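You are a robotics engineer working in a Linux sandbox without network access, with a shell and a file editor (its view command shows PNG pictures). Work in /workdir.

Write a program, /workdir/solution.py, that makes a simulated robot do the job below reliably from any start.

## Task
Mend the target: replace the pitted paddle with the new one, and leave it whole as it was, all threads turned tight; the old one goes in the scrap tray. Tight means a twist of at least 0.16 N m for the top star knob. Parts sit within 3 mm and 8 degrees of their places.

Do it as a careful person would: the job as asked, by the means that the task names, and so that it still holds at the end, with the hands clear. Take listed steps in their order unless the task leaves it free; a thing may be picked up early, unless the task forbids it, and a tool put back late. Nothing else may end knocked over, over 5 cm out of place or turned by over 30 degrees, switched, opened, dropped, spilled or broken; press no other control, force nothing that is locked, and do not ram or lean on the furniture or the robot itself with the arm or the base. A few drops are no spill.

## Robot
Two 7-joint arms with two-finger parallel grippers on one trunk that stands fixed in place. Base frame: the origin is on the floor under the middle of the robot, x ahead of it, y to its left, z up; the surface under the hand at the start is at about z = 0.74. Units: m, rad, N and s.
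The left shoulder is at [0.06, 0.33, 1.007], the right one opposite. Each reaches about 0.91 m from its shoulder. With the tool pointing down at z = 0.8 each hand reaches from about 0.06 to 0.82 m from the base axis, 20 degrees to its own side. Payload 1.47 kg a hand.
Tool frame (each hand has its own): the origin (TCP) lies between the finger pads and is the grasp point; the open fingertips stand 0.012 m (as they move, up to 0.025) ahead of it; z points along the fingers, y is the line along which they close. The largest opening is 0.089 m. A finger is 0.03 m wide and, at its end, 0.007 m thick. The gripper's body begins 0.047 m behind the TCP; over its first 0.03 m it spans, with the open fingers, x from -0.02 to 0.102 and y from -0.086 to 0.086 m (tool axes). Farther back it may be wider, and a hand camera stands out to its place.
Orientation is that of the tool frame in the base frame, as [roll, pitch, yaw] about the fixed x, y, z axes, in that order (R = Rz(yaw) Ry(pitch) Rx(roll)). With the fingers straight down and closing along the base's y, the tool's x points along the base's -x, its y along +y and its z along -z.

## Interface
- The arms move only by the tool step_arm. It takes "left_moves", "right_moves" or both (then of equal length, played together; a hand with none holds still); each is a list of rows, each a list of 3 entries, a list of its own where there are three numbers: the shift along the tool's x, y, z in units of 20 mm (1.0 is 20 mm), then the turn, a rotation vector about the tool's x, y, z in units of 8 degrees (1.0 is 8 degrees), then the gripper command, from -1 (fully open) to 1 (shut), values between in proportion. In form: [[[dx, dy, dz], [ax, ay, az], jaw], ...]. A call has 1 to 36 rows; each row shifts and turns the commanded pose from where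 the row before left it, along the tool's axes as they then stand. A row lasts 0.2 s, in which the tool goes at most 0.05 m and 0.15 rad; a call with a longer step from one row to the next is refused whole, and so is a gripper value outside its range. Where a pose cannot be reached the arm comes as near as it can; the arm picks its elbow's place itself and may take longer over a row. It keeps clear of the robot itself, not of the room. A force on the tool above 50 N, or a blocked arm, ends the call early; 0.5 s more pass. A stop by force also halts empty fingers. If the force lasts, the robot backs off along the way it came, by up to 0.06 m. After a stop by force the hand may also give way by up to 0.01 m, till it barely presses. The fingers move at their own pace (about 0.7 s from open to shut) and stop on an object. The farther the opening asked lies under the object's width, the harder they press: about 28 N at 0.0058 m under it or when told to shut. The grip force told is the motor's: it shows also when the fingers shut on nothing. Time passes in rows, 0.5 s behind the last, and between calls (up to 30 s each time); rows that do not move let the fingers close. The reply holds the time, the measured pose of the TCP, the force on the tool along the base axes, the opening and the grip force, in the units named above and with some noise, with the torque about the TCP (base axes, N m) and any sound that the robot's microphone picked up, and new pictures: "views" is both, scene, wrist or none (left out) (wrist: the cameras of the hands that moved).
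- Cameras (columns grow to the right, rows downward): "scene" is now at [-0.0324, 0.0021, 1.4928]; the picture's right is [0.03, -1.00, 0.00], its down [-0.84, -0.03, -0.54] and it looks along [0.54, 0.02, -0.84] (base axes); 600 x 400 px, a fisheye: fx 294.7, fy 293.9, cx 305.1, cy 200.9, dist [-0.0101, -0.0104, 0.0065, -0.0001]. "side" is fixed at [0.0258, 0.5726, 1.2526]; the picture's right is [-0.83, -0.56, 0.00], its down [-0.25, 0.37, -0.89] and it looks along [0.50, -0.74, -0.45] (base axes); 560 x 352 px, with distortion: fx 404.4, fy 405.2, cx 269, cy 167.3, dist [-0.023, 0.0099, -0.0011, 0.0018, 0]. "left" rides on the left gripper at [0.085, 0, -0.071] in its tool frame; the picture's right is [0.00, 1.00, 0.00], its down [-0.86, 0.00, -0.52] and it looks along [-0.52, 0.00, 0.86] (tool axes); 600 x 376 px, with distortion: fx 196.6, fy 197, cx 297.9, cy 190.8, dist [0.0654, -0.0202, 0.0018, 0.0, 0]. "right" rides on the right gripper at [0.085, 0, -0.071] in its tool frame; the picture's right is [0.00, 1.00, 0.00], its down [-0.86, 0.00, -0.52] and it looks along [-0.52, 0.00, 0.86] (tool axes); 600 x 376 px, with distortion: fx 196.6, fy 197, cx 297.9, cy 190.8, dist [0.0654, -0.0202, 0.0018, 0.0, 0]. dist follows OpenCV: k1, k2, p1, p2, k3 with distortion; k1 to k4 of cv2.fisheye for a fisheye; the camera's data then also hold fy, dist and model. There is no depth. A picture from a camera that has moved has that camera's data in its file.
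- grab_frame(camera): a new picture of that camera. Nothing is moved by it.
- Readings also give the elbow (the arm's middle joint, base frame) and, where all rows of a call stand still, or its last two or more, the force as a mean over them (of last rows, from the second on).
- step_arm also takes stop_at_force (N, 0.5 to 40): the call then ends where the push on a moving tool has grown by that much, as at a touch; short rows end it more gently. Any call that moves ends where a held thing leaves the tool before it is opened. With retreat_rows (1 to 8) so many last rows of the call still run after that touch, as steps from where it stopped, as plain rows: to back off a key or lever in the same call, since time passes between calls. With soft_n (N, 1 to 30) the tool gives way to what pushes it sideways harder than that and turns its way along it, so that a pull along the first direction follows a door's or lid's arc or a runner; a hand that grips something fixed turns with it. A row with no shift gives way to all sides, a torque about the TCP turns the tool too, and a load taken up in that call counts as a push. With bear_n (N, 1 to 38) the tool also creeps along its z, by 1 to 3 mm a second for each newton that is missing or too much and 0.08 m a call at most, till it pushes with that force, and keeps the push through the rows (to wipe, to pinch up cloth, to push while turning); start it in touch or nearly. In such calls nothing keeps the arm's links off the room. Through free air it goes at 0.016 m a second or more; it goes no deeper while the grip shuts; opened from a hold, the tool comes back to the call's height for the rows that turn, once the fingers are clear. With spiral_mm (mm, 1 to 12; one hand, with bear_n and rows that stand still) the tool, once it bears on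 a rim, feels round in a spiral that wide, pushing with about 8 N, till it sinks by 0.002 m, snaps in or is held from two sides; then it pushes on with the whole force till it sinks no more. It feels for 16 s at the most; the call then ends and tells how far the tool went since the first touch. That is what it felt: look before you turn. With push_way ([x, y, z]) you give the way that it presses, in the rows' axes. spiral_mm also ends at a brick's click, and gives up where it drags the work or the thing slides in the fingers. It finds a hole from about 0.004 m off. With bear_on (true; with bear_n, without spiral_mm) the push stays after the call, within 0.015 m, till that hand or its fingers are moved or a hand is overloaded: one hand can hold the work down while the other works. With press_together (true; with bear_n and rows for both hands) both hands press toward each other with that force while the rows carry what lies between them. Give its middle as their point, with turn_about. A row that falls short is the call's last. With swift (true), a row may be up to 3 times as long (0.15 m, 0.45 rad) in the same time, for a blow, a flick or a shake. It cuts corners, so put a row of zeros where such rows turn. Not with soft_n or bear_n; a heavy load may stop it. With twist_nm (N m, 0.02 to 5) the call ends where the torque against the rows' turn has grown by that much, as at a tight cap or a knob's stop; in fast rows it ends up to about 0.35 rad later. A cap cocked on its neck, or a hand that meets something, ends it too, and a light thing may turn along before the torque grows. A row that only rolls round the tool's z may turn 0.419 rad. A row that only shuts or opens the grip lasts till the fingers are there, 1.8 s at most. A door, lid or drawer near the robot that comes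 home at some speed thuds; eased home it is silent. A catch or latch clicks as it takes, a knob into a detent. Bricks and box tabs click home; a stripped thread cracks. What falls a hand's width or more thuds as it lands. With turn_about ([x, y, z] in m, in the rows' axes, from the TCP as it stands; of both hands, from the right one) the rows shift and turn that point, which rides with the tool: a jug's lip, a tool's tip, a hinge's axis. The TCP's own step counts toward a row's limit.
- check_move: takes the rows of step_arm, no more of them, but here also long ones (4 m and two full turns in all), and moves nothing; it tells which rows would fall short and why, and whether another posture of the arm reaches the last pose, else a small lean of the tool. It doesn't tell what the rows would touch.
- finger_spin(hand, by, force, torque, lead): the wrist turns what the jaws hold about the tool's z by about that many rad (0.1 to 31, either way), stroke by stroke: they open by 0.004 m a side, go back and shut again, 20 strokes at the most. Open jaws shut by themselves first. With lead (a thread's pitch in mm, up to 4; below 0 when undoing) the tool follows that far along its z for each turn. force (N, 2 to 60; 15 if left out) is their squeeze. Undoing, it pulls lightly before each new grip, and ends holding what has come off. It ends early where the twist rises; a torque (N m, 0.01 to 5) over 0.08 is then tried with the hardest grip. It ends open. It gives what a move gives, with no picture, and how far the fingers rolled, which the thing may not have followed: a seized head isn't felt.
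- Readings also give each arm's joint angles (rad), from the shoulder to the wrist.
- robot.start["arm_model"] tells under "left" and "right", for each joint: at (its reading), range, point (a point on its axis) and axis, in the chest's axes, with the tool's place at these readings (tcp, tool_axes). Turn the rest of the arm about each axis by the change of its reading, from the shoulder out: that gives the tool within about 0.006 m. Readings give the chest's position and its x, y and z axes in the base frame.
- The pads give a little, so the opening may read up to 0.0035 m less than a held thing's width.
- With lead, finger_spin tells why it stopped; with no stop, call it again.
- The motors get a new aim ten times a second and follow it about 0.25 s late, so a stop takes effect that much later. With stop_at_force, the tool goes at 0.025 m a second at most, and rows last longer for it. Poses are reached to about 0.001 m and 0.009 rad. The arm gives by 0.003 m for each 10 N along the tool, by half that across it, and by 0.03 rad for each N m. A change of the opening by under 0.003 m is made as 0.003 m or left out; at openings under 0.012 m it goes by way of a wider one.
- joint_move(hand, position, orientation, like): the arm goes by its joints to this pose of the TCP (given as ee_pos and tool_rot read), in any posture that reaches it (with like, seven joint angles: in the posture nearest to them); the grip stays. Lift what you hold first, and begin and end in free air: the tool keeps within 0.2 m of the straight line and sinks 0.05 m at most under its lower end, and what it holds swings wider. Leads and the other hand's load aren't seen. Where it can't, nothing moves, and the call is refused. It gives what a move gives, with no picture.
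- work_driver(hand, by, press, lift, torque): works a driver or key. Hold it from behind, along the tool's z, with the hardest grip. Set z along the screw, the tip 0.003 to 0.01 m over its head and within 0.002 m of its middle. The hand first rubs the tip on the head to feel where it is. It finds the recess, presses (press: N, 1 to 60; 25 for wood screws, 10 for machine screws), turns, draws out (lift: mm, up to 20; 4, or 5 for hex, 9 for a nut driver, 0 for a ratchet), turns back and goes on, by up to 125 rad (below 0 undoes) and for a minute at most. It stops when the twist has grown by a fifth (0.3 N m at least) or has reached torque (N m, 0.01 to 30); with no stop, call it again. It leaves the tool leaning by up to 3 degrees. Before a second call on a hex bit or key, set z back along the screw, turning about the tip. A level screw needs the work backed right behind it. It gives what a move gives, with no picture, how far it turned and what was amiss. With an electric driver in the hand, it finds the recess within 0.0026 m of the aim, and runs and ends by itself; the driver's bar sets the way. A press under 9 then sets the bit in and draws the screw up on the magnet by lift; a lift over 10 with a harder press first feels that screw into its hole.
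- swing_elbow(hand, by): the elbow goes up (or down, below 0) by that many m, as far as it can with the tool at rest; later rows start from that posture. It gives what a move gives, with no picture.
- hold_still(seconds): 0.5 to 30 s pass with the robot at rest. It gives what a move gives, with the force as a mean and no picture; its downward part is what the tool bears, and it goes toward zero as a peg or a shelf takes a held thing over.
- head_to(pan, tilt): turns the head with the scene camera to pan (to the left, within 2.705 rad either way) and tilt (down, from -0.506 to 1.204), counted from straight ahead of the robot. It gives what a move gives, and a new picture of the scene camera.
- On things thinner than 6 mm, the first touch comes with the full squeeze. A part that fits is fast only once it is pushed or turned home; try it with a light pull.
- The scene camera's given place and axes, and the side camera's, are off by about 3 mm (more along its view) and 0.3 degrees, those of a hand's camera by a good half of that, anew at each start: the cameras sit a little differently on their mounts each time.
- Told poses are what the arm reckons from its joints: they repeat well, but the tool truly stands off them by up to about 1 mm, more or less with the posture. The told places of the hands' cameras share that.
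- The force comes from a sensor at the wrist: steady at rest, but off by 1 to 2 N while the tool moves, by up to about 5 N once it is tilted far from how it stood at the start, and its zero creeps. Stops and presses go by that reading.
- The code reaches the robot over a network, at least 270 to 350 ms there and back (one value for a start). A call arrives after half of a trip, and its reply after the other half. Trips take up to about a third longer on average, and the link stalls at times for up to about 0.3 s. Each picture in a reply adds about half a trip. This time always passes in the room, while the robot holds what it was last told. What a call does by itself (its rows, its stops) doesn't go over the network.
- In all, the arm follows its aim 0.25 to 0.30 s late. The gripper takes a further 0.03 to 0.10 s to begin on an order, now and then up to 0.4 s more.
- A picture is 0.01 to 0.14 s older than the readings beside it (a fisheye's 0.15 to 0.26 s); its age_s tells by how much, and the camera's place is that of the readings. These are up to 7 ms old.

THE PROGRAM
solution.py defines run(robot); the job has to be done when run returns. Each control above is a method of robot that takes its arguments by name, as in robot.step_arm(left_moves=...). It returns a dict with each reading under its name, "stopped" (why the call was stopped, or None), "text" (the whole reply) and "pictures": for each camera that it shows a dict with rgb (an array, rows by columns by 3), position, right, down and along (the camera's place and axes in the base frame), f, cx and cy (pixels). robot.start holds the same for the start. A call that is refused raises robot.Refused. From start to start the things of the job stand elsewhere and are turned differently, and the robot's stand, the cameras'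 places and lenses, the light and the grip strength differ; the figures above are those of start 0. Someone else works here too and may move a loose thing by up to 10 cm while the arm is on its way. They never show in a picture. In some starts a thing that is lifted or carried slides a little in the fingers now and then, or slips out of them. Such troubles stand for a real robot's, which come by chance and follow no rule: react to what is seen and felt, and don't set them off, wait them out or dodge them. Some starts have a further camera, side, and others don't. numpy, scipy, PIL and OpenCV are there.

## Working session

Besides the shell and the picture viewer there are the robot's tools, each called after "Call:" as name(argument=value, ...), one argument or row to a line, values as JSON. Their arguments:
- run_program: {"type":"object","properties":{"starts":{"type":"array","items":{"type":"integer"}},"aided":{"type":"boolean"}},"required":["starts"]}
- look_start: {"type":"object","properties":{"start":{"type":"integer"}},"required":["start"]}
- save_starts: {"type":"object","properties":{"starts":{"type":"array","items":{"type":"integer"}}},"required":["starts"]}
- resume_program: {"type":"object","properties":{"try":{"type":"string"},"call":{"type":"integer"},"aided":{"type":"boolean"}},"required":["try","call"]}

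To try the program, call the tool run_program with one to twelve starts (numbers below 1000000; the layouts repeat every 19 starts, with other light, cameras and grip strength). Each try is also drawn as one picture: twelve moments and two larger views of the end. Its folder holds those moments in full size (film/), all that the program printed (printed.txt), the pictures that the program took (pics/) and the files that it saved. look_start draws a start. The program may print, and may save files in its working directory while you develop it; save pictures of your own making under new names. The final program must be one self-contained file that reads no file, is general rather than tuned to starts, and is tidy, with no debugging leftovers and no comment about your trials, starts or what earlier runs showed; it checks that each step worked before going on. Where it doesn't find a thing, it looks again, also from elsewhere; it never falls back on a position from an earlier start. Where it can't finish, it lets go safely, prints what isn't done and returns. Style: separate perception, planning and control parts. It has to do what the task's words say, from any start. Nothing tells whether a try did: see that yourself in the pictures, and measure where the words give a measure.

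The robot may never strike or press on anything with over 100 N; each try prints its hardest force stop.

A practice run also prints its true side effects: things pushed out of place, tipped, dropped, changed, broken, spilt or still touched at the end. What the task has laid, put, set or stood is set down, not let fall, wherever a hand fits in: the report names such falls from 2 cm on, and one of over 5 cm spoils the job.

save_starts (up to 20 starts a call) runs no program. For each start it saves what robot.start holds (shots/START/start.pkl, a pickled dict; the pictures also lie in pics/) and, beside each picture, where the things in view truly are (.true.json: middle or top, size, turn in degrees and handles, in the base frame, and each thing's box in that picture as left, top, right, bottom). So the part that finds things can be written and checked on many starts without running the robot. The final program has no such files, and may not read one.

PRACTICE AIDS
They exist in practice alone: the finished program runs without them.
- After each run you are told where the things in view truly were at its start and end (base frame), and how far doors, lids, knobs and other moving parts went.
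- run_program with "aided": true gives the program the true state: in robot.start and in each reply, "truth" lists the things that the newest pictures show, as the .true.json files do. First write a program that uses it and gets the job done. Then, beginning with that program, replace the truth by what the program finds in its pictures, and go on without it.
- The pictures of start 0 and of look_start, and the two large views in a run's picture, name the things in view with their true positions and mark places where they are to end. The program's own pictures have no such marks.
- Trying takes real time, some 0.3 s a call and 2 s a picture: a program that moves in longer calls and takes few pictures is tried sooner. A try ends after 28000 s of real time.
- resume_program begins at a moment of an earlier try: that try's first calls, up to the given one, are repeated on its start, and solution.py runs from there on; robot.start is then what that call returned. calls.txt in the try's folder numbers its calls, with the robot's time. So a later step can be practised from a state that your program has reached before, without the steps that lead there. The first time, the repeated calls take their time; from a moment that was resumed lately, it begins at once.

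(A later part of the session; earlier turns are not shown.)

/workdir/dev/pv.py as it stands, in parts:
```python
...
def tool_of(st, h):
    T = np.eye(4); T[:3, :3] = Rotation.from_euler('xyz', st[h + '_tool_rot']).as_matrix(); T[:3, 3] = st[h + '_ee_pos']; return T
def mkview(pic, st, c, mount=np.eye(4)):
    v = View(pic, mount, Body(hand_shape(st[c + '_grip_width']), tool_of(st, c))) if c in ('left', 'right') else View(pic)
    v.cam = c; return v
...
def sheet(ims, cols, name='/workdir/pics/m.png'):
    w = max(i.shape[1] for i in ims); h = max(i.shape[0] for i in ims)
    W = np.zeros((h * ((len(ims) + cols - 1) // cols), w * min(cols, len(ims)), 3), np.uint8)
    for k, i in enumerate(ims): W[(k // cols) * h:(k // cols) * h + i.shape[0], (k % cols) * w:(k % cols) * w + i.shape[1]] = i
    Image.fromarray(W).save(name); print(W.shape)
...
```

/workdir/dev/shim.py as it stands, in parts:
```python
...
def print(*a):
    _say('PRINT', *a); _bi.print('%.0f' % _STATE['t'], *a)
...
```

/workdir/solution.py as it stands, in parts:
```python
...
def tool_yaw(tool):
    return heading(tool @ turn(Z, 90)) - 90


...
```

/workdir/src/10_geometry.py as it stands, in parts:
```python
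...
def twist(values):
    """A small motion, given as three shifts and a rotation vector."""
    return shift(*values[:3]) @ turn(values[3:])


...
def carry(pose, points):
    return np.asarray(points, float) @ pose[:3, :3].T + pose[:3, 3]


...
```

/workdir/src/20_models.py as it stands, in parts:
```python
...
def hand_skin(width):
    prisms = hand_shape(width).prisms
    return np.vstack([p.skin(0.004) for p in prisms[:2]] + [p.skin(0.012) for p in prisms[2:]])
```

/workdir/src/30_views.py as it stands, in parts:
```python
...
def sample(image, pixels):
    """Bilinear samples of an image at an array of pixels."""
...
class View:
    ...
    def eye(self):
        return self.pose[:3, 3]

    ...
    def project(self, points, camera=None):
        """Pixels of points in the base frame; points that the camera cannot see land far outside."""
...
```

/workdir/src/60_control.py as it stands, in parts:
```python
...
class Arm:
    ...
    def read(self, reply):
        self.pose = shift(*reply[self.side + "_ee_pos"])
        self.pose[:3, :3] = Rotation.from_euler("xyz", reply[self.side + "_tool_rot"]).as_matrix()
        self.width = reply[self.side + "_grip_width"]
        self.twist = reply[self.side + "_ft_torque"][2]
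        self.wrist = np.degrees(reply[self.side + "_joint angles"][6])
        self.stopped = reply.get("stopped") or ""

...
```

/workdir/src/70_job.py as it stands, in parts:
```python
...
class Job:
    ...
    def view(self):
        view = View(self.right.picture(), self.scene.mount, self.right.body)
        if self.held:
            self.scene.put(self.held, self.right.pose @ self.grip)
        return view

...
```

```bash
cd /workdir; cut -c1-190 runs/012_start0/trace.txt | grep -n -E "unscrew|calibrate|stand 1" | head -60
```

```text
35:  29.0    calibrate True [ 0.4071  0.2992  1.607  -0.2314  0.1567  0.0813] 
46:  31.8    refine stand 1 1.00 at [ 0.546 -0.086  0.74 ] err [-0.1  1.   0.2] yaw -109.9/-110 tilt 0.0/0
48:  31.8    refine stand 1 1.00 at [ 0.546 -0.086  0.74 ] err [-0.1  1.   0.2] yaw -109.9/-110 tilt 0.0/0
54:  39.7 #22 take_off.pick.unscrew r 9  [ 0.5463 -0.0874  0.9362] F [-2.4, -2.6, 0.9] Tz -0.03 w 0.0341 
55:  41.1 #23 pick.unscrew.feel r 3 {'stop_at_force': 3} [ 0.5463 -0.0874  0.9362] F [-1.7, -2.3, 0.0] Tz -0.03 w 0.0341 STOP 3 (right hand): force the row's lin
56:  42.2 #24 pick.unscrew.move r 1  [ 0.5463 -0.0874  0.9362] F [-2.8, -3.8, 0.6] Tz 0.0 w 0.0341 
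57:  48.1 #25 pick.unscrew.regrip_knob r 17  [ 0.5463 -0.0851  0.9364] F [0.4, 0.3, 0.3] Tz -0.03 w 0.0331 
58:  51.6 #26 take_off.pick.unscrew r 13  [ 0.5488 -0.0877  0.9371] F [3.2, -2.4, -1.1] Tz -0.02 w 0.0331 
59:  53.0 #27 pick.unscrew.feel r 3 {'stop_at_force': 3} [ 0.5487 -0.0877  0.9371] F [2.8, -1.6, -0.3] Tz -0.01 w 0.0331 STOP 3 (right hand): force the row's lin
60:  54.1 #28 pick.unscrew.move r 1  [ 0.5487 -0.0876  0.9371] F [4.4, -2.3, -1.2] Tz 0.05 w 0.0331 
61:  59.8 #29 pick.unscrew.regrip_knob r 17  [ 0.5468 -0.0849  0.9376] F [1.9, 0.4, 0.2] Tz 0.01 w 0.0331 
62:  63.2 #30 take_off.pick.unscrew r 13  [ 0.5489 -0.0874  0.9388] F [5.7, -1.9, -1.6] Tz -0.01 w 0.0331 
63:  64.8 #31 pick.unscrew.feel r 3 {'stop_at_force': 3} [ 0.5486 -0.0873  0.9388] F [4.3, -1.3, -1.2] Tz 0.01 w 0.0331 STOP 3 (right hand): force the row's lin
64:  65.8 #32 pick.unscrew.move r 1  [ 0.5481 -0.0873  0.9387] F [5.5, -1.0, -1.1] Tz -0.02 w 0.0331 
65:  71.2 #33 pick.unscrew.regrip_knob r 17  [ 0.5475 -0.0855  0.939 ] F [3.5, 0.7, 0.5] Tz 0.0 w 0.0341 
66:  74.7 #34 take_off.pick.unscrew r 13  [ 0.5486 -0.0872  0.9403] F [4.8, -2.6, -0.2] Tz -0.02 w 0.0341 
67:  76.2 #35 pick.unscrew.feel r 3 {'stop_at_force': 3} [ 0.5489 -0.0873  0.9401] F [4.6, -1.0, -0.7] Tz -0.03 w 0.0341 STOP 3 (right hand): force the row's lin
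68:  77.3 #36 pick.unscrew.move r 1  [ 0.5484 -0.0871  0.9403] F [5.1, -1.1, -0.5] Tz -0.01 w 0.0341 
69:  82.7 #37 pick.unscrew.regrip_knob r 17  [ 0.5479 -0.0855  0.9402] F [3.8, 0.6, 0.0] Tz 0.0 w 0.0335 
70:  86.2 #38 take_off.pick.unscrew r 13  [ 0.549  -0.0872  0.9415] F [5.1, -2.0, -1.3] Tz -0.02 w 0.0335 
71:  87.7 #39 pick.unscrew.feel r 3 {'stop_at_force': 3} [ 0.5494 -0.0873  0.9414] F [4.3, -0.6, -1.5] Tz -0.02 w 0.0335 STOP 3 (right hand): force the row's lin
72:  88.8 #40 pick.unscrew.move r 1  [ 0.5489 -0.0872  0.9415] F [5.0, -0.9, 0.2] Tz 0.01 w 0.0335 
73:  94.5 #41 pick.unscrew.regrip_knob r 17  [ 0.5482 -0.0859  0.9411] F [5.0, 0.9, 0.0] Tz 0.02 w 0.0331 
74:  97.9 #42 take_off.pick.unscrew r 13  [ 0.5488 -0.0874  0.9423] F [4.5, -1.1, -1.6] Tz -0.01 w 0.0331 
75:  99.4 #43 pick.unscrew.feel r 3 {'stop_at_force': 3} [ 0.5489 -0.0875  0.9422] F [3.9, -0.3, -0.7] Tz -0.01 w 0.0331 STOP 3 (right hand): force the row's lin
76: 100.5 #44 pick.unscrew.move r 1  [ 0.549  -0.0875  0.9422] F [4.8, -1.7, -1.5] Tz -0.01 w 0.0331 
77: 106.2 #45 pick.unscrew.regrip_knob r 17  [ 0.5481 -0.0856  0.9419] F [5.1, 0.7, -0.1] Tz 0.04 w 0.0341 
78: 109.7 #46 take_off.pick.unscrew r 13  [ 0.5484 -0.0871  0.943 ] F [5.9, -0.4, -2.7] Tz -0.01 w 0.0341 
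79: 111.4 #47 pick.unscrew.feel r 3 {'stop_at_force': 3} [ 0.5486 -0.087   0.9429] F [3.8, -1.3, -0.8] Tz 0.01 w 0.0341 STOP 3 (right hand): force the row's lin
80: 112.4 #48 pick.unscrew.move r 1  [ 0.5483 -0.087   0.943 ] F [5.3, -1.1, -1.0] Tz 0.04 w 0.0341 
81: 118.1 #49 pick.unscrew.regrip_knob r 17  [ 0.5485 -0.0855  0.9434] F [5.0, 0.8, -0.1] Tz 0.04 w 0.0335 
82: 121.7 #50 take_off.pick.unscrew r 13  [ 0.5494 -0.0873  0.9453] F [5.7, -0.8, -0.8] Tz 0.01 w 0.0335 
83: 123.2 #51 pick.unscrew.feel r 3 {'stop_at_force': 3} [ 0.5485 -0.0871  0.9477] F [4.8, -0.9, -2.1] Tz 0.01 w 0.0335 
87: 127.2    refine stand 1 0.97 at [ 0.548 -0.087  0.74 ] err [0.5 0.6 0.2] yaw -107.4/-107 tilt 0.0/0
98: 139.5 ===== unscrew the knob True
103: 156.7    refine stand 1 1.00 at [ 0.548 -0.087  0.74 ] err [0.4 1.  0.3] yaw -107.2/-107 tilt 0.0/0
104: 156.7    refine stand 1 1.00 at [ 0.548 -0.087  0.74 ] err [0.4 1.  0.3] yaw -107.2/-107 tilt 0.0/0
113: 168.3    refine stand 1 0.97 at [ 0.548 -0.087  0.74 ] err [0.1 1.3 0.2] yaw -107.3/-107 tilt 0.0/0
128: 190.4    refine stand 1 0.99 at [ 0.548 -0.087  0.74 ] err [0.5 0.8 0.3] yaw -107.3/-107 tilt 0.0/0
130: 190.4    refine stand 1 0.99 at [ 0.548 -0.087  0.74 ] err [0.5 0.8 0.3] yaw -107.3/-107 tilt 0.0/0
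139: 203.4    refine stand 1 0.97 at [ 0.548 -0.087  0.74 ] err [-0.4  1.3  0.1] yaw -107.2/-107 tilt 0.0/0
154: 227.8    refine stand 1 0.98 at [ 0.548 -0.088  0.74 ] err [0.4 0.4 0.3] yaw -107.3/-107 tilt 0.0/0
156: 227.8    refine stand 1 0.98 at [ 0.548 -0.088  0.74 ] err [0.4 0.4 0.3] yaw -107.3/-107 tilt 0.0/0
165: 241.4    refine stand 1 0.97 at [ 0.549 -0.088  0.74 ] err [0.7 0.5 0.3] yaw -107.2/-107 tilt 0.0/0
180: 265.9    refine stand 1 0.98 at [ 0.548 -0.086  0.74 ] err [0.1 2.  0.3] yaw -107.1/-107 tilt 0.0/0
204: 290.5    refine stand 1 0.99 at [ 0.548 -0.086  0.74 ] err [-0.1  1.7  0.3] yaw -107.2/-107 tilt 0.0/0
228: 314.8    refine stand 1 0.98 at [ 0.548 -0.086  0.74 ] err [0.1 2.1 0.3] yaw -107.3/-107 tilt 0.0/0
252: 339.1    refine stand 1 0.98 at [ 0.548 -0.086  0.74 ] err [-0.   1.9  0.3] yaw -107.3/-107 tilt 0.0/0
276: 363.6    refine stand 1 0.99 at [ 0.548 -0.086  0.74 ] err [0.2 1.9 0.3] yaw -107.2/-107 tilt 0.0/0
300: 388.2    refine stand 1 0.97 at [ 0.548 -0.086  0.74 ] err [0.2 1.8 0.3] yaw -107.3/-107 tilt 0.0/0
```

```bash
cd /workdir; cut -c1-200 runs/012_start0/trace.txt | sed -n 176,228p; cat runs/012_start0/calls.txt | sed -n 118,130p | cut -c1-200
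```

```text
 254.3 #117 recover.grip r 1  [0.4413 0.0943 0.8365] F [0.0, -0.3, 0.1] Tz 0.03 w 0.0384 
 261.2 #118 recover.feel r 30 {'stop_at_force': 12} [0.4414 0.0935 0.9852] F [-0.2, -0.3, -0.6] Tz 0.02 w 0.0384 
 261.2    grasp new paddle cost 0.3 open 0.044 [0.     0.0222 0.    ] yaw -12 room 0.0052
 265.9 #119 close_on.go_above.travel r 18  [ 0.4319 -0.365   0.9853] F [-0.1, 0.2, 0.3] Tz 0.01 w 0.0445 
 265.9    refine stand 1 0.98 at [ 0.548 -0.086  0.74 ] err [0.1 2.  0.3] yaw -107.1/-107 tilt 0.0/0
 265.9    refine block 1 0.92 at [ 0.442 -0.272  0.74 ] err [0.3 0.3 0. ] yaw -96.6/-97 tilt 0.0/0
 265.9    refine new paddle 1 1.00 at [ 0.437 -0.364  0.753] err [0.1 1.4 3. ] yaw 167.8/168 tilt 86.2/90
 265.9    grasp new paddle cost 0.0 open 0.044 [0.     0.0222 0.    ] yaw -12 room 0.0044
 268.6 #121 close_on.hover.move r 6  [ 0.4275 -0.3668  0.834 ] F [-0.3, -0.4, -0.2] Tz 0.02 w 0.0445 
 268.6    refine block 2 0.72 at [ 0.442 -0.272  0.739] err [-0.2 -0.3 -0.6] yaw -96.5/-97 tilt 0.0/0
 268.6    refine new paddle 2 0.98 at [ 0.437 -0.365  0.751] err [-0.2  1.   0.5] yaw 167.6/168 tilt 87.2/90
 268.6    grasp new paddle cost 0.0 open 0.044 [0.     0.0222 0.    ] yaw -12 room 0.0039
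 270.3 #123 close_on.hover.move r 1  [ 0.4291 -0.3656  0.8125] F [0.2, 0.2, -0.2] Tz 0.01 w 0.0445 
 272.7 #124 pick.close_on.feel r 8 {'stop_at_force': 4} [ 0.4335 -0.365   0.7841] F [-0.1, 0.3, 0.9] Tz 0.01 w 0.0445 STOP 8 (right hand): force the row's lin
 272.7 PRINT Trying to put on the new paddle: the fingers met something on their way to the new paddle
 273.7 #125 recover.grip r 1  [ 0.4335 -0.365   0.7841] F [0.3, -0.1, 0.7] Tz 0.02 w 0.0445 
 281.8 #126 recover.feel r 36 {'stop_at_force': 12} [ 0.4318 -0.3665  0.9617] F [0.0, 0.0, -0.4] Tz 0.01 w 0.0445 
 283.6 #127 recover.feel r 5 {'stop_at_force': 12} [ 0.4313 -0.3661  0.9859] F [0.0, 0.0, 0.5] Tz 0.0 w 0.0445 
 285.3 #128 look_near.view_from.travel r 3  [ 0.3673 -0.4209  0.9861] F [0.0, -0.1, -0.1] Tz 0.0 w 0.0445 
 287.4 #130 look_near.view_from.travel r 4  [ 0.4255 -0.2931  0.9864] F [0.0, -0.3, -0.1] Tz 0.01 w 0.0445 
 287.4    refine new paddle 2 0.05 at [ 0.548 -0.087  0.84 ] err [110.7 277.9  94. ] yaw 168.0/168 tilt 0.1/90
 287.4    refine new paddle 2 0.95 at [ 0.438 -0.365  0.749] err [ 0.1  1.1 -0.3] yaw 167.6/168 tilt 89.0/90
 287.4    refine new paddle 2 0.86 at [ 0.385 -0.283  0.748] err [-21.2  33.9  -0.7] yaw -101.5/168 tilt 93.9/90
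 287.4    refine new paddle 2 0.61 at [ 0.357 -0.416  0.748] err [-32.4 -19.7  -0.7] yaw 77.8/168 tilt 86.7/90
 287.4    refine new paddle 2 0.64 at [ 0.405 -0.409  0.748] err [-12.9 -16.6  -0.6] yaw 120.1/168 tilt 86.0/90
 287.4    refine new paddle 2 0.56 at [ 0.313 -0.385  0.746] err [-50.2  -7.   -1.1] yaw 31.1/168 tilt 88.9/90
 287.4    grasp new paddle cost 0.0 open 0.044 [0.     0.0222 0.    ] yaw -12 room 0.0035
 290.5 #132 close_on.go_above.travel r 3  [ 0.4339 -0.3667  0.9858] F [-0.1, -0.2, 0.2] Tz 0.01 w 0.0445 
 290.5    refine stand 1 0.99 at [ 0.548 -0.086  0.74 ] err [-0.1  1.7  0.3] yaw -107.2/-107 tilt 0.0/0
 290.5    refine block 1 0.98 at [ 0.442 -0.272  0.739] err [ 0.1  0.3 -0.8] yaw -96.6/-97 tilt 0.1/0
 290.5    refine new paddle 1 0.99 at [ 0.438 -0.365  0.749] err [0.1 1.  0.6] yaw 167.8/168 tilt 89.0/90
 290.5    grasp new paddle cost 0.0 open 0.044 [0.     0.0222 0.    ] yaw -12 room 0.0035
 293.2 #134 close_on.hover.move r 6  [ 0.4301 -0.3658  0.8319] F [-0.5, -0.3, 0.0] Tz 0.03 w 0.0445 
 293.2    refine block 2 0.78 at [ 0.442 -0.272  0.739] err [-0.   0.  -1.1] yaw -96.7/-97 tilt 0.1/0
 293.2    refine new paddle 2 0.98 at [ 0.438 -0.365  0.749] err [0.1 1.  0.1] yaw 167.6/168 tilt 89.3/90
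 293.2    grasp new paddle cost 0.0 open 0.044 [0.     0.0222 0.    ] yaw -12 room 0.0040
 294.9 #136 close_on.hover.move r 1  [ 0.4305 -0.3656  0.8124] F [0.1, 0.0, 0.8] Tz 0.02 w 0.0445 
 297.4 #137 pick.close_on.feel r 9 {'stop_at_force': 4} [ 0.4343 -0.3641  0.7826] F [-0.4, 0.2, 1.7] Tz -0.01 w 0.0445 STOP 8 (right hand): force the row's lin
 297.4 PRINT Trying to put on the new paddle: the fingers met something on their way to the new paddle
 298.4 #138 recover.grip r 1  [ 0.4343 -0.3642  0.7826] F [0.0, 0.2, 1.1] Tz -0.01 w 0.0445 
 306.5 #139 recover.feel r 36 {'stop_at_force': 12} [ 0.4357 -0.3638  0.9596] F [-0.1, 0.2, 0.1] Tz 0.0 w 0.0445 
 308.4 #140 recover.feel r 5 {'stop_at_force': 12} [ 0.4354 -0.3635  0.9842] F [-0.1, 0.2, 0.0] Tz 0.01 w 0.0445 
 309.8 #141 look_near.view_from.travel r 3  [ 0.3708 -0.4175  0.9842] F [-0.1, 0.6, 0.0] Tz 0.01 w 0.0445 
 312.0 #143 look_near.view_from.travel r 4  [ 0.4289 -0.2905  0.9844] F [0.0, -0.2, -0.2] Tz 0.0 w 0.0445 
 312.0    refine new paddle 2 0.06 at [ 0.548 -0.087  0.84 ] err [110.6 277.4  93.5] yaw 168.7/168 tilt 0.4/90
 312.0    refine new paddle 2 0.96 at [ 0.437 -0.365  0.749] err [-0.   0.9 -0.3] yaw 167.6/168 tilt 89.1/90
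 312.0    refine new paddle 2 0.85 at [ 0.393 -0.286  0.748] err [-17.8  32.8  -0.6] yaw -109.1/168 tilt 93.7/90
 312.0    refine new paddle 2 0.63 at [ 0.405 -0.409  0.749] err [-13.  -16.9  -0.5] yaw 120.0/168 tilt 85.3/90
 312.0    refine new paddle 2 0.63 at [ 0.358 -0.417  0.748] err [-32.2 -19.9  -1. ] yaw 78.4/168 tilt 87.3/90
 312.0    refine new paddle 2 0.55 at [ 0.314 -0.386  0.747] err [-50.   -7.6  -1. ] yaw 31.9/168 tilt 89.3/90
 312.0    grasp new paddle cost 0.0 open 0.044 [0.     0.0222 0.    ] yaw -12 room 0.0041
 314.8 #145 close_on.go_above.travel r 3  [ 0.4369 -0.3636  0.9843] F [0.0, -0.2, 0.5] Tz 0.02 w 0.0445 
 314.8    refine stand 1 0.98 at [ 0.548 -0.086  0.74 ] err [0.1 2.1 0.3] yaw -107.3/-107 tilt 0.0/0
118 261.2 s step_arm
119 265.9 s step_arm
120 266.1 s grab_frame
121 268.6 s step_arm
122 268.9 s grab_frame
123 270.3 s step_arm
124 272.7 s step_arm
125 273.7 s step_arm
126 281.8 s step_arm
127 283.6 s step_arm
128 285.3 s step_arm
129 285.6 s grab_frame
130 287.4 s step_arm
```

View /workdir/runs/012_start0/film.png

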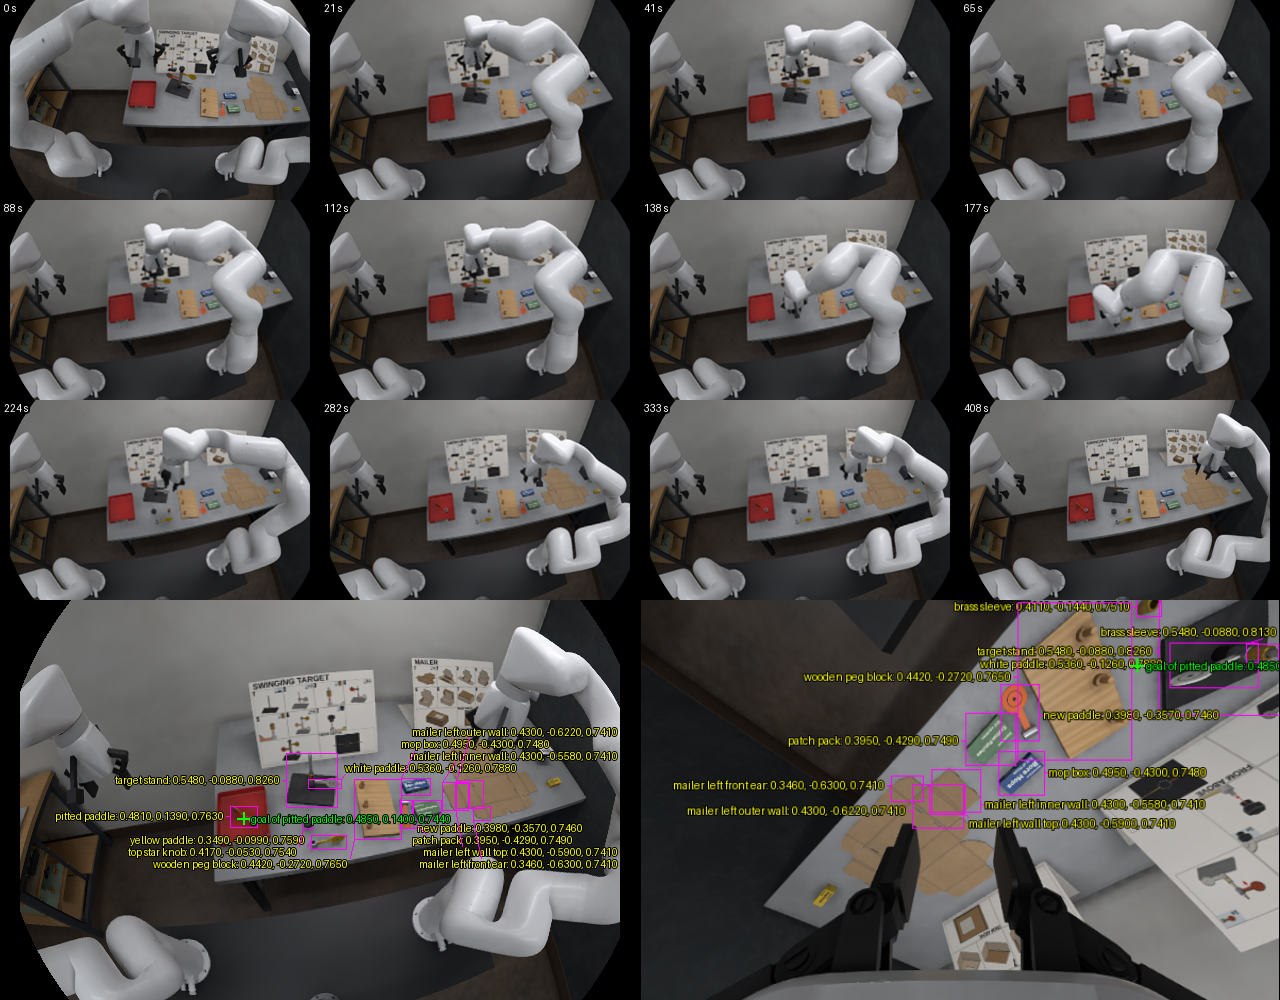

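```bash
cd /workdir; cat >> dev/pv.py <<'EOF'
def load_rec(d):
    out = []; f = open(d + '/rec.pkl', 'rb')
    while True:
        try: out.append(pickle.load(f))
        except EOFError: return out
def rec_view(R, i, mount=np.eye(4)):
    name, kw, rep = R[i]; c = kw['camera']
    j = i
    while not (isinstance(R[j][2], dict) and 'right_ee_pos' in R[j][2]): j -= 1
    v = mkview(rep['pictures'][c], R[j][2], c, mount); v.truth = rep.get('truth', []); return v
def ortho(view, c, half, z, res=0.0003):
    xs = np.arange(c[0] + half, c[0] - half, -res); ys = np.arange(c[1] + half, c[1] - half, -res)
    G = np.dstack([*np.meshgrid(xs, ys, indexing='ij'), np.full((len(xs), len(ys)), z)])
    im = np.clip(sample(view.rgb, view.project(G)), 0, 255).astype(np.uint8)
    return np.ascontiguousarray(im), lambda p: (int((c[1] + half - p[1]) / res), int((c[0] + half - p[0]) / res))
EOF
cat > dev/a1.py <<'EOF'
exec(open('/workdir/dev/pv.py').read())
R = load_rec('runs/012_start0')
M = twist(np.array([0.4071e-3,0.2992e-3,1.607e-3,-0.2314,0.1567,0.0813]))
ims=[]
for i in (120,122):
    v = rec_view(R, i, M); im, f = ortho(v, (0.43,-0.37), 0.08, 0.758)
    T = tool_of(R[124][2], 'right')
    P = carry(T, hand_skin(0.044)); P = P[P[:,2]<0.766]
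    for p in P: cv2.circle(im, f(p), 1, (255,0,255), -1)
    ims.append(im)
for t in v.truth: print({k:t[k] for k in t if k!='box'}) if t['name'] in ('patch pack','mop box','new paddle') else 0
sheet(ims,2)
EOF
python3 dev/a1.py
```

```text
{'name': 'new paddle', 'centre': [0.398, -0.357, 0.746], 'size': [0.1, 0.02, 0.045], 'yaw': 168.0, 'tilt': 90, 'foot_top_z': [0.731, 0.761]}
{'name': 'patch pack', 'centre': [0.395, -0.43, 0.749], 'size': [0.085, 0.05, 0.018], 'yaw': -86.0, 'tilt': 0, 'foot_top_z': [0.74, 0.758]}
{'name': 'mop box', 'centre': [0.495, -0.43, 0.748], 'size': [0.09, 0.04, 0.017], 'yaw': -86.0, 'tilt': 0, 'foot_top_z': [0.74, 0.757]}
(534, 1068, 3)
```

View /workdir/pics/m.png

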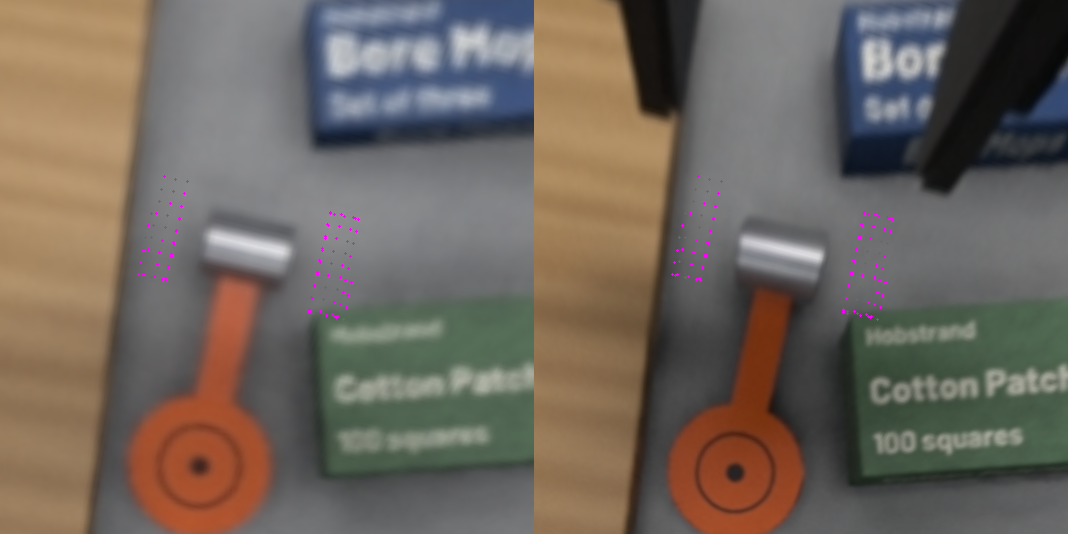

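```bash
cd /workdir; grep -l finger_spin runs/*/solution.py runs/*/calls.txt | head -20; for d in $(grep -l finger_spin runs/*/calls.txt | xargs -n1 dirname | head -4); do echo $d; grep finger_spin $d/calls.txt | head -5; grep -i -E "roll|spin" $d/printed.txt | cut -c1-260 | head -6; done
cat > dev/a2.py <<'EOF'
exec(open('/workdir/dev/pv.py').read())
R = load_rec('runs/012_start0')
for i in range(20,34):
    n,k,r=R[i]
    print(i, np.degrees(r['right_joint angles']).round(1), r['right_ee_pos'], r['right_contact_force'], r['right_ft_torque'], np.degrees(r['right_tool_rot']).round(1))
m=R[0][2]['arm_model']['right']
print(m if not isinstance(m,dict) else {k:m[k] for k in m})
EOF
python3 dev/a2.py | cut -c1-1500
```

```text
runs/003_start0/solution.py
runs/003_start0/calls.txt
runs/004_start0/calls.txt
runs/006_start0/calls.txt
runs/007_start0/calls.txt
runs/008_start0/calls.txt
runs/009_start0/calls.txt
runs/010_start0/calls.txt
runs/011_start0/calls.txt
runs/003_start0
19 108.7 s finger_spin
21 172.9 s finger_spin
23 234.2 s finger_spin
   | time_s: 108.7 / fingers rolled: -14.137 / strokes: 6
   | time_s: 172.9 / fingers rolled: -12.566 / strokes: 5
   | time_s: 234.2 / fingers rolled: -12.741 / strokes: 5 / stopped: it has come off its thread and is still held
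runs/004_start0
19 108.7 s finger_spin
21 172.9 s finger_spin
23 234.2 s finger_spin
runs/006_start0
19 108.7 s finger_spin
21 172.9 s finger_spin
23 234.2 s finger_spin
runs/007_start0
19 108.7 s finger_spin
21 172.9 s finger_spin
23 234.2 s finger_spin
20 [ 87.9  49.  -83.9  99.1  49.7  79.4  14.8] [0.5462, -0.085, 0.9352] [-0.3, 0.4, 0.2] [-0.04, -0.05, 0.0] [-179.9   -0.1  -19.8]
21 [ 88.   49.  -84.1  99.1  49.5  79.5  14.9] [0.5457, -0.087, 0.9359] [-2.9, -2.6, 0.7] [-0.07, -0.03, 0.0] [179.8  -0.1 -19.9]
22 [  63.9   20.2  -42.6  102.2   15.1   63.5 -175.6] [0.5463, -0.0874, 0.9362] [-2.4, -2.6, 0.9] [0.02, -0.11, -0.03] [-180.     0.  -168.3]
23 [  63.7   20.1  -42.5  102.2   15.    63.5 -175.5] [0.5463, -0.0874, 0.9362] [-1.7, -2.3, 0.0] [0.0, -0.05, -0.03] [-180.     0.  -168.2]
24 [  63.7   20.1  -42.4  102.1   15.    63.5 -175.5] [0.5463, -0.0874, 0.9362] [-2.8, -3.8, 0.6] [-0.01, -0.06, 0.0] [-180.     0.  -168.2]
25 [ 88.2  53.9 -87.8  98.3  54.2  83.3  91.1] [0.5463, -0.0851, 0.9364] [0.4, 0.3, 0.3] [-0.05, 0.01, -0.03] [-179.9   -0.2  -98.3]
26 [  63.4   20.4  -42.3  101.7   14.9   63.7 -175.7] [0.5488, -0.0877, 0.9371] [3.2, -2.4, -1.1] [-0.06, -0.08, -0.02] [-179.9    0.1 -168.1]
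27 [  63.3   20.2  -42.1  101.9   14.7   63.4 -175.8] [0.5487, -0.0877, 0.9371] [2.8, -1.6, -0.3] [0.0, 0.05, -0.01] [-179.8    0.3 -167.9]
28 [  63.3   20.2  -42.1  101.9   14.7   63.4 -175.6] [0.5487, -0.0876, 0.9371] [4.4, -2.3, -1.2] [-0.11, -0.17, 0.05] [-179.9    0.3 -168. ]
29 [ 88.1  53.7 -87.7  98.1  54.   83.2  91.3] [0.5468, -0.0849, 0.9376] [1.9, 0.4, 0.2] [-0.06, 0.03, 0.01] [-179.8   -0.1  -98.4]
30 [  63.3   20.1  -42.1  101.7   14.5   63.5 -175.1] [0.5489, -0.0874, 0.9388] [5.7, -1.9, -1.6] [-0.12, -0.16, -0.01] [-179.8    0.3 -168.4]
31 [  63.3   20.   -41.9  101.8   14.2   63.4 -175. ] [0.5486, -0.0873, 0.9388] [4.3, -1.3, -1.2] [0.0, -0.01, 0.01] [-179.6    0.4 -168.3]
32 [  63.3   19.9  -41.9  101.9   14.2   63.4 -174.9] [0.5481, -0.0873, 0.9387] [5.5, -1.0, -1.1] [-0.13, -0.19, -0.02] [-179.6    0.4 -168.3]
33 [ 88.1  53.3 -87.6  98.1  53.8  83.   91.4] [0.5475, -0.0855, 0.939] [3.5, 0.7, 0.5] [-0.12, -0.09, 0.0] [-179.8    0.   -98.5]
{'at': [1.12644, -0.66131, -0.43127, 2.03488, -0.26162, 1.71845, -2.40314], 'range': [[-3.05433, 3.05433], [-2.02458, 2.05949], [-3.05433, 3.05433], [-0.05236, 3.15905], [-3.05433, 3.05433], [-1.65806, 3.10669], [-3.05433, 3.05433]], 'point': [[0.06, -0.33, 0.0], [0.06, -0.33, 0.0], [-0.0173, -0.4925, 0.2312], [0.0187, -0.4679, 0.2605], [0.2746, -0.2619, 0.3844], [0.2746, -0.2619, 0.3844], [0.3306, -0.2107, 0.2873]], 'axis': [[0.0, 0.0, 1.0], [-0.9029, 0.4299, 0.0], [-0.264, -0.5545, 0.7892], [-0.6784, 0.6884, 0.2567], [0.7313, 0.6663, 0.1456], [-0.6736, 0.7391, 0.0009], [-0.0017, -0.0004, -1.0]], 'slides': [False, False, False, False, False, False, False], 'tcp': [0.3304, -0.2108, 0.1375], 'tool_axes': [[-1.0, -0.0006, 0.0018], [-0.0006, 1.0, -0.0004], [-0.0017, -0.0004, -1.0]]}xargs: dirname: terminated by signal 13
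```

```bash
cd /workdir; cat > dev/a2.py <<'EOF'
exec(open('/workdir/dev/pv.py').read())
for d,idx in (('runs/012_start0',(11,13,15,17,19)),('runs/012_start4',(11,13,15,17,19,21,22,25,26,29,199,200,201,202,203,214,215,221,223,225))):
  R = load_rec(d)
  for i in idx:
    n,k,r=R[i]
    print(i, np.degrees(r['right_joint angles']).round(1), r['right_ee_pos'], r['right_contact_force'], round(tool_yaw(tool_of(r,'right'))), r['right_elbow'])
EOF
python3 dev/a2.py | cut -c1-1500; grep -n -A6 "finger_spin" runs/003_start0/solution.py | head -30; grep -i -E "spin|joint" runs/003_start0/printed.txt | cut -c1-300 | head
```

```text
11 [  72.7   20.2  -54.    97.3   17.2   71.3 -167. ] [0.5435, -0.0884, 0.9849] [0.3, 0.2, -0.4] 2 [0.1389, -0.218, 1.2708]
13 [ 83.9  29.5 -71.3  96.6  28.8  74.9 -74.6] [0.5438, -0.0876, 0.9851] [-0.7, 0.4, 0.1] -98 [0.1261, -0.1769, 1.254]
15 [ 88.4  45.8 -87.2  94.8  46.   84.5  15.1] [0.5437, -0.0875, 0.9849] [-0.1, 0.4, -0.1] -198 [0.118, -0.1199, 1.2099]
17 [ 87.7  46.2 -86.9  94.   46.3  84.8  17.2] [0.5458, -0.086, 0.9845] [-0.3, 0.5, -0.1] -200 [0.1209, -0.1189, 1.2077]
19 [ 88.   46.8 -85.7  96.3  47.2  82.4  16.1] [0.5458, -0.0863, 0.9655] [-0.1, 0.7, -0.1] -200 [0.12, -0.1161, 1.2051]
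11 [  76.2  -29.4  -44.5  133.3  -21.5   70.1 -135.9] [0.3951, -0.1774, 0.9842] [-0.1, 0.2, -0.2] -1 [0.069, -0.447, 1.2809]
13 [ 56.  -23.  -28.  133.8 -11.3  67.3 -45.1] [0.3958, -0.1775, 0.9849] [0.3, 0.1, -0.3] -101 [0.04, -0.403, 1.295]
15 [ 38.8 -20.8 -13.  134.2  -4.9  66.   49.2] [0.3961, -0.1775, 0.985] [-0.1, -0.1, -0.1] -201 [0.0239, -0.3739, 1.2991]
17 [ 39.  -20.5 -13.1 134.   -4.9  66.   48.2] [0.3971, -0.1766, 0.9849] [-0.1, 0.4, -0.3] -199 [0.0251, -0.3739, 1.2991]
19 [ 38.8 -19.7 -13.2 136.5  -4.9  62.6  48. ] [0.3967, -0.1772, 0.9653] [0.0, 0.3, -0.1] -200 [0.0281, -0.3709, 1.3]
21 [ 38.4 -17.7 -13.3 140.   -4.7  57.2  47.7] [0.3968, -0.1775, 0.9349] [-0.7, -2.5, 0.3] -200 [0.0357, -0.3642, 1.3019]
22 [  73.6  -25.   -45.4  139.2  -20.    60.9 -148.5] [0.3945, -0.1777, 0.9359] [-6.8, -2.6, 2.1] 10 [0.07, -0.4268, 1.2879]
25 [ 26.2 -17.5  -1.6 140.1  -0.5  57.2 125.5] [0.3956, -0.1767, 0.9362] [-3.4, 0.2, 1.0] 79 [0.0269, -0.348, 1.302]
26 [  72.8  -24.8  -44.5  139.2  -20.    60.5 -148.3] [0.3959, -0.1773, 0.9372] [-0.6, -0.6, 0.3] 9 [0.0688, -0.4259, 1.289]
29 [ 25.9 -17.5  -1.2 140.   -0.4  57.3 125.6] [0.3957, -0.1765, 0.937] [-2.8, -0.1, 0.6] 79 [0.0259, -0.3482, 1.3019]
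199 [  65.4  -23.6  -37.7  139.7  -16.7   59.8 -150.8] [0.3945, -0.1773, 0.9414] [0.5, -0.4, 0.1] 9 [0.056, -0.415, 1.292]
200 [ 18.8 -18.1   4.8 139.9   2.7  57.8 122.3] [0.3958, -0.1783, 0.9407] [-0.7, 3.9, 2.3] 80 [0.0199, -0.3389, 1.302]
201 [  59.1  -20.6  -32.4  139.1  -12.7   59.1 -154.5] [0.3974, -0.1769, 0.9396] [0.4, 0.0, -0.2] 9 [0.053, -0.3971, 1.2969]
202 [ 14.  -17.7  10.  139.6   3.7  57.7 122.2] [0.3964, -0.1758, 0.9385] [-0.7, 3.0, 0.5] 79 [0.0188, -0.3309, 1.302]
203 [  52.4  -19.1  -26.3  139.2   -9.8   58.5 -156.9] [0.3976, -0.1769, 0.938] [0.3, -0.1, -0.3] 9 [0.0469, -0.3849, 1.2989]
214 [ 20.4 -16.8   3.7 140.5   1.4  56.5 -40.3] [0.3957, -0.1779, 0.9297] [-0.2, -0.6, 0.3] -117 [0.0259, -0.3389, 1.3032]
215 [  36.3  -17.1  -11.4  140.5   -4.    56.  -161.8] [0.3976, -0.1771, 0.9301] [1.1, 2.6, -0.1] 9 [0.036, -0.3601, 1.3019]
221 [  34.8  -20.1   -9.4  133.8   -3.6   66.  -151.8] [0.3978, -0.1776, 0.9848] [0.6, -0.2, -0.1] -1 [0.0219, -0.367, 1.3]
223 [ 20.1 -19.8   3.6 133.8   1.4  66.  -56.3] [0.3979, -0.1779, 0.9847] [0.2, -0.1, -0.2] -101 [0.012, -0.344, 1.3002]
225 [  5.3 -20.7  16.8 133.7   6.6  66.4  39.1] [0.3979, -0.1776, 0.9852] [0.5, -0.4, -0.1] -201 [0.0021, -0.32, 1.2991]
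62:        b.last = robot.finger_spin(hand='right', by=-31, force=30, lead=-1.0)
63-        print(b.pose('right')[0], b.last['right_tool_rot'], b.last['right_grip_width'], b.last['right_gripper_force'], b.last['right_contact_force'], b.last['stopped'], b.last['time_s'])
64-        short(b.last)
65-        r = robot.grab_frame(camera='right')
66-        print([(t['name'], t['centre'], t['yaw']) for t in r['truth'] if 'centre' in t and 'yaw' in t])
67-        if b.last['right_gripper_force'] > 5: break
   | time_s: 11.7 / right joints allow a turn about the tool's z of: [6.283, -0.349] / stopped in row 21 (right hand): the force on the tool changed by as much as was asked; the commanded pose now lies on the row's line, as far along as the tool got
   | time_s: 16.7 / right joints allow a turn about the tool's z of: [6.283, -0.349] / stopped in row 13 (right hand): the force on the tool changed by as much as was asked; the commanded pose now lies on the row's line, as far along as the tool got
   | time_s: 21.3 / right joints allow a turn about the tool's z of: [6.283, -0.349] / stopped in row 11 (right hand): the force on the tool changed by as much as was asked; the commanded pose now lies on the row's line, as far along as the tool got
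   | time_s: 25.6 / right joints allow a turn about the tool's z of: [6.283, -0.349] / stopped in row 9 (right hand): the force on the tool changed by as much as was asked; the commanded pose now lies on the row's line, as far along as the tool got
   | time_s: 29.9 / right joints allow a turn about the tool's z of: [6.283, -0.349] / stopped in row 9 (right hand): the force on the tool changed by as much as was asked; the commanded pose now lies on the row's line, as far along as the tool got
   | time_s: 34.2 / right joints allow a turn about the tool's z of: [6.283, -0.349] / stopped in row 10 (right hand): the force on the tool changed by as much as was asked; the commanded pose now lies on the row's line, as far along as the tool got
```

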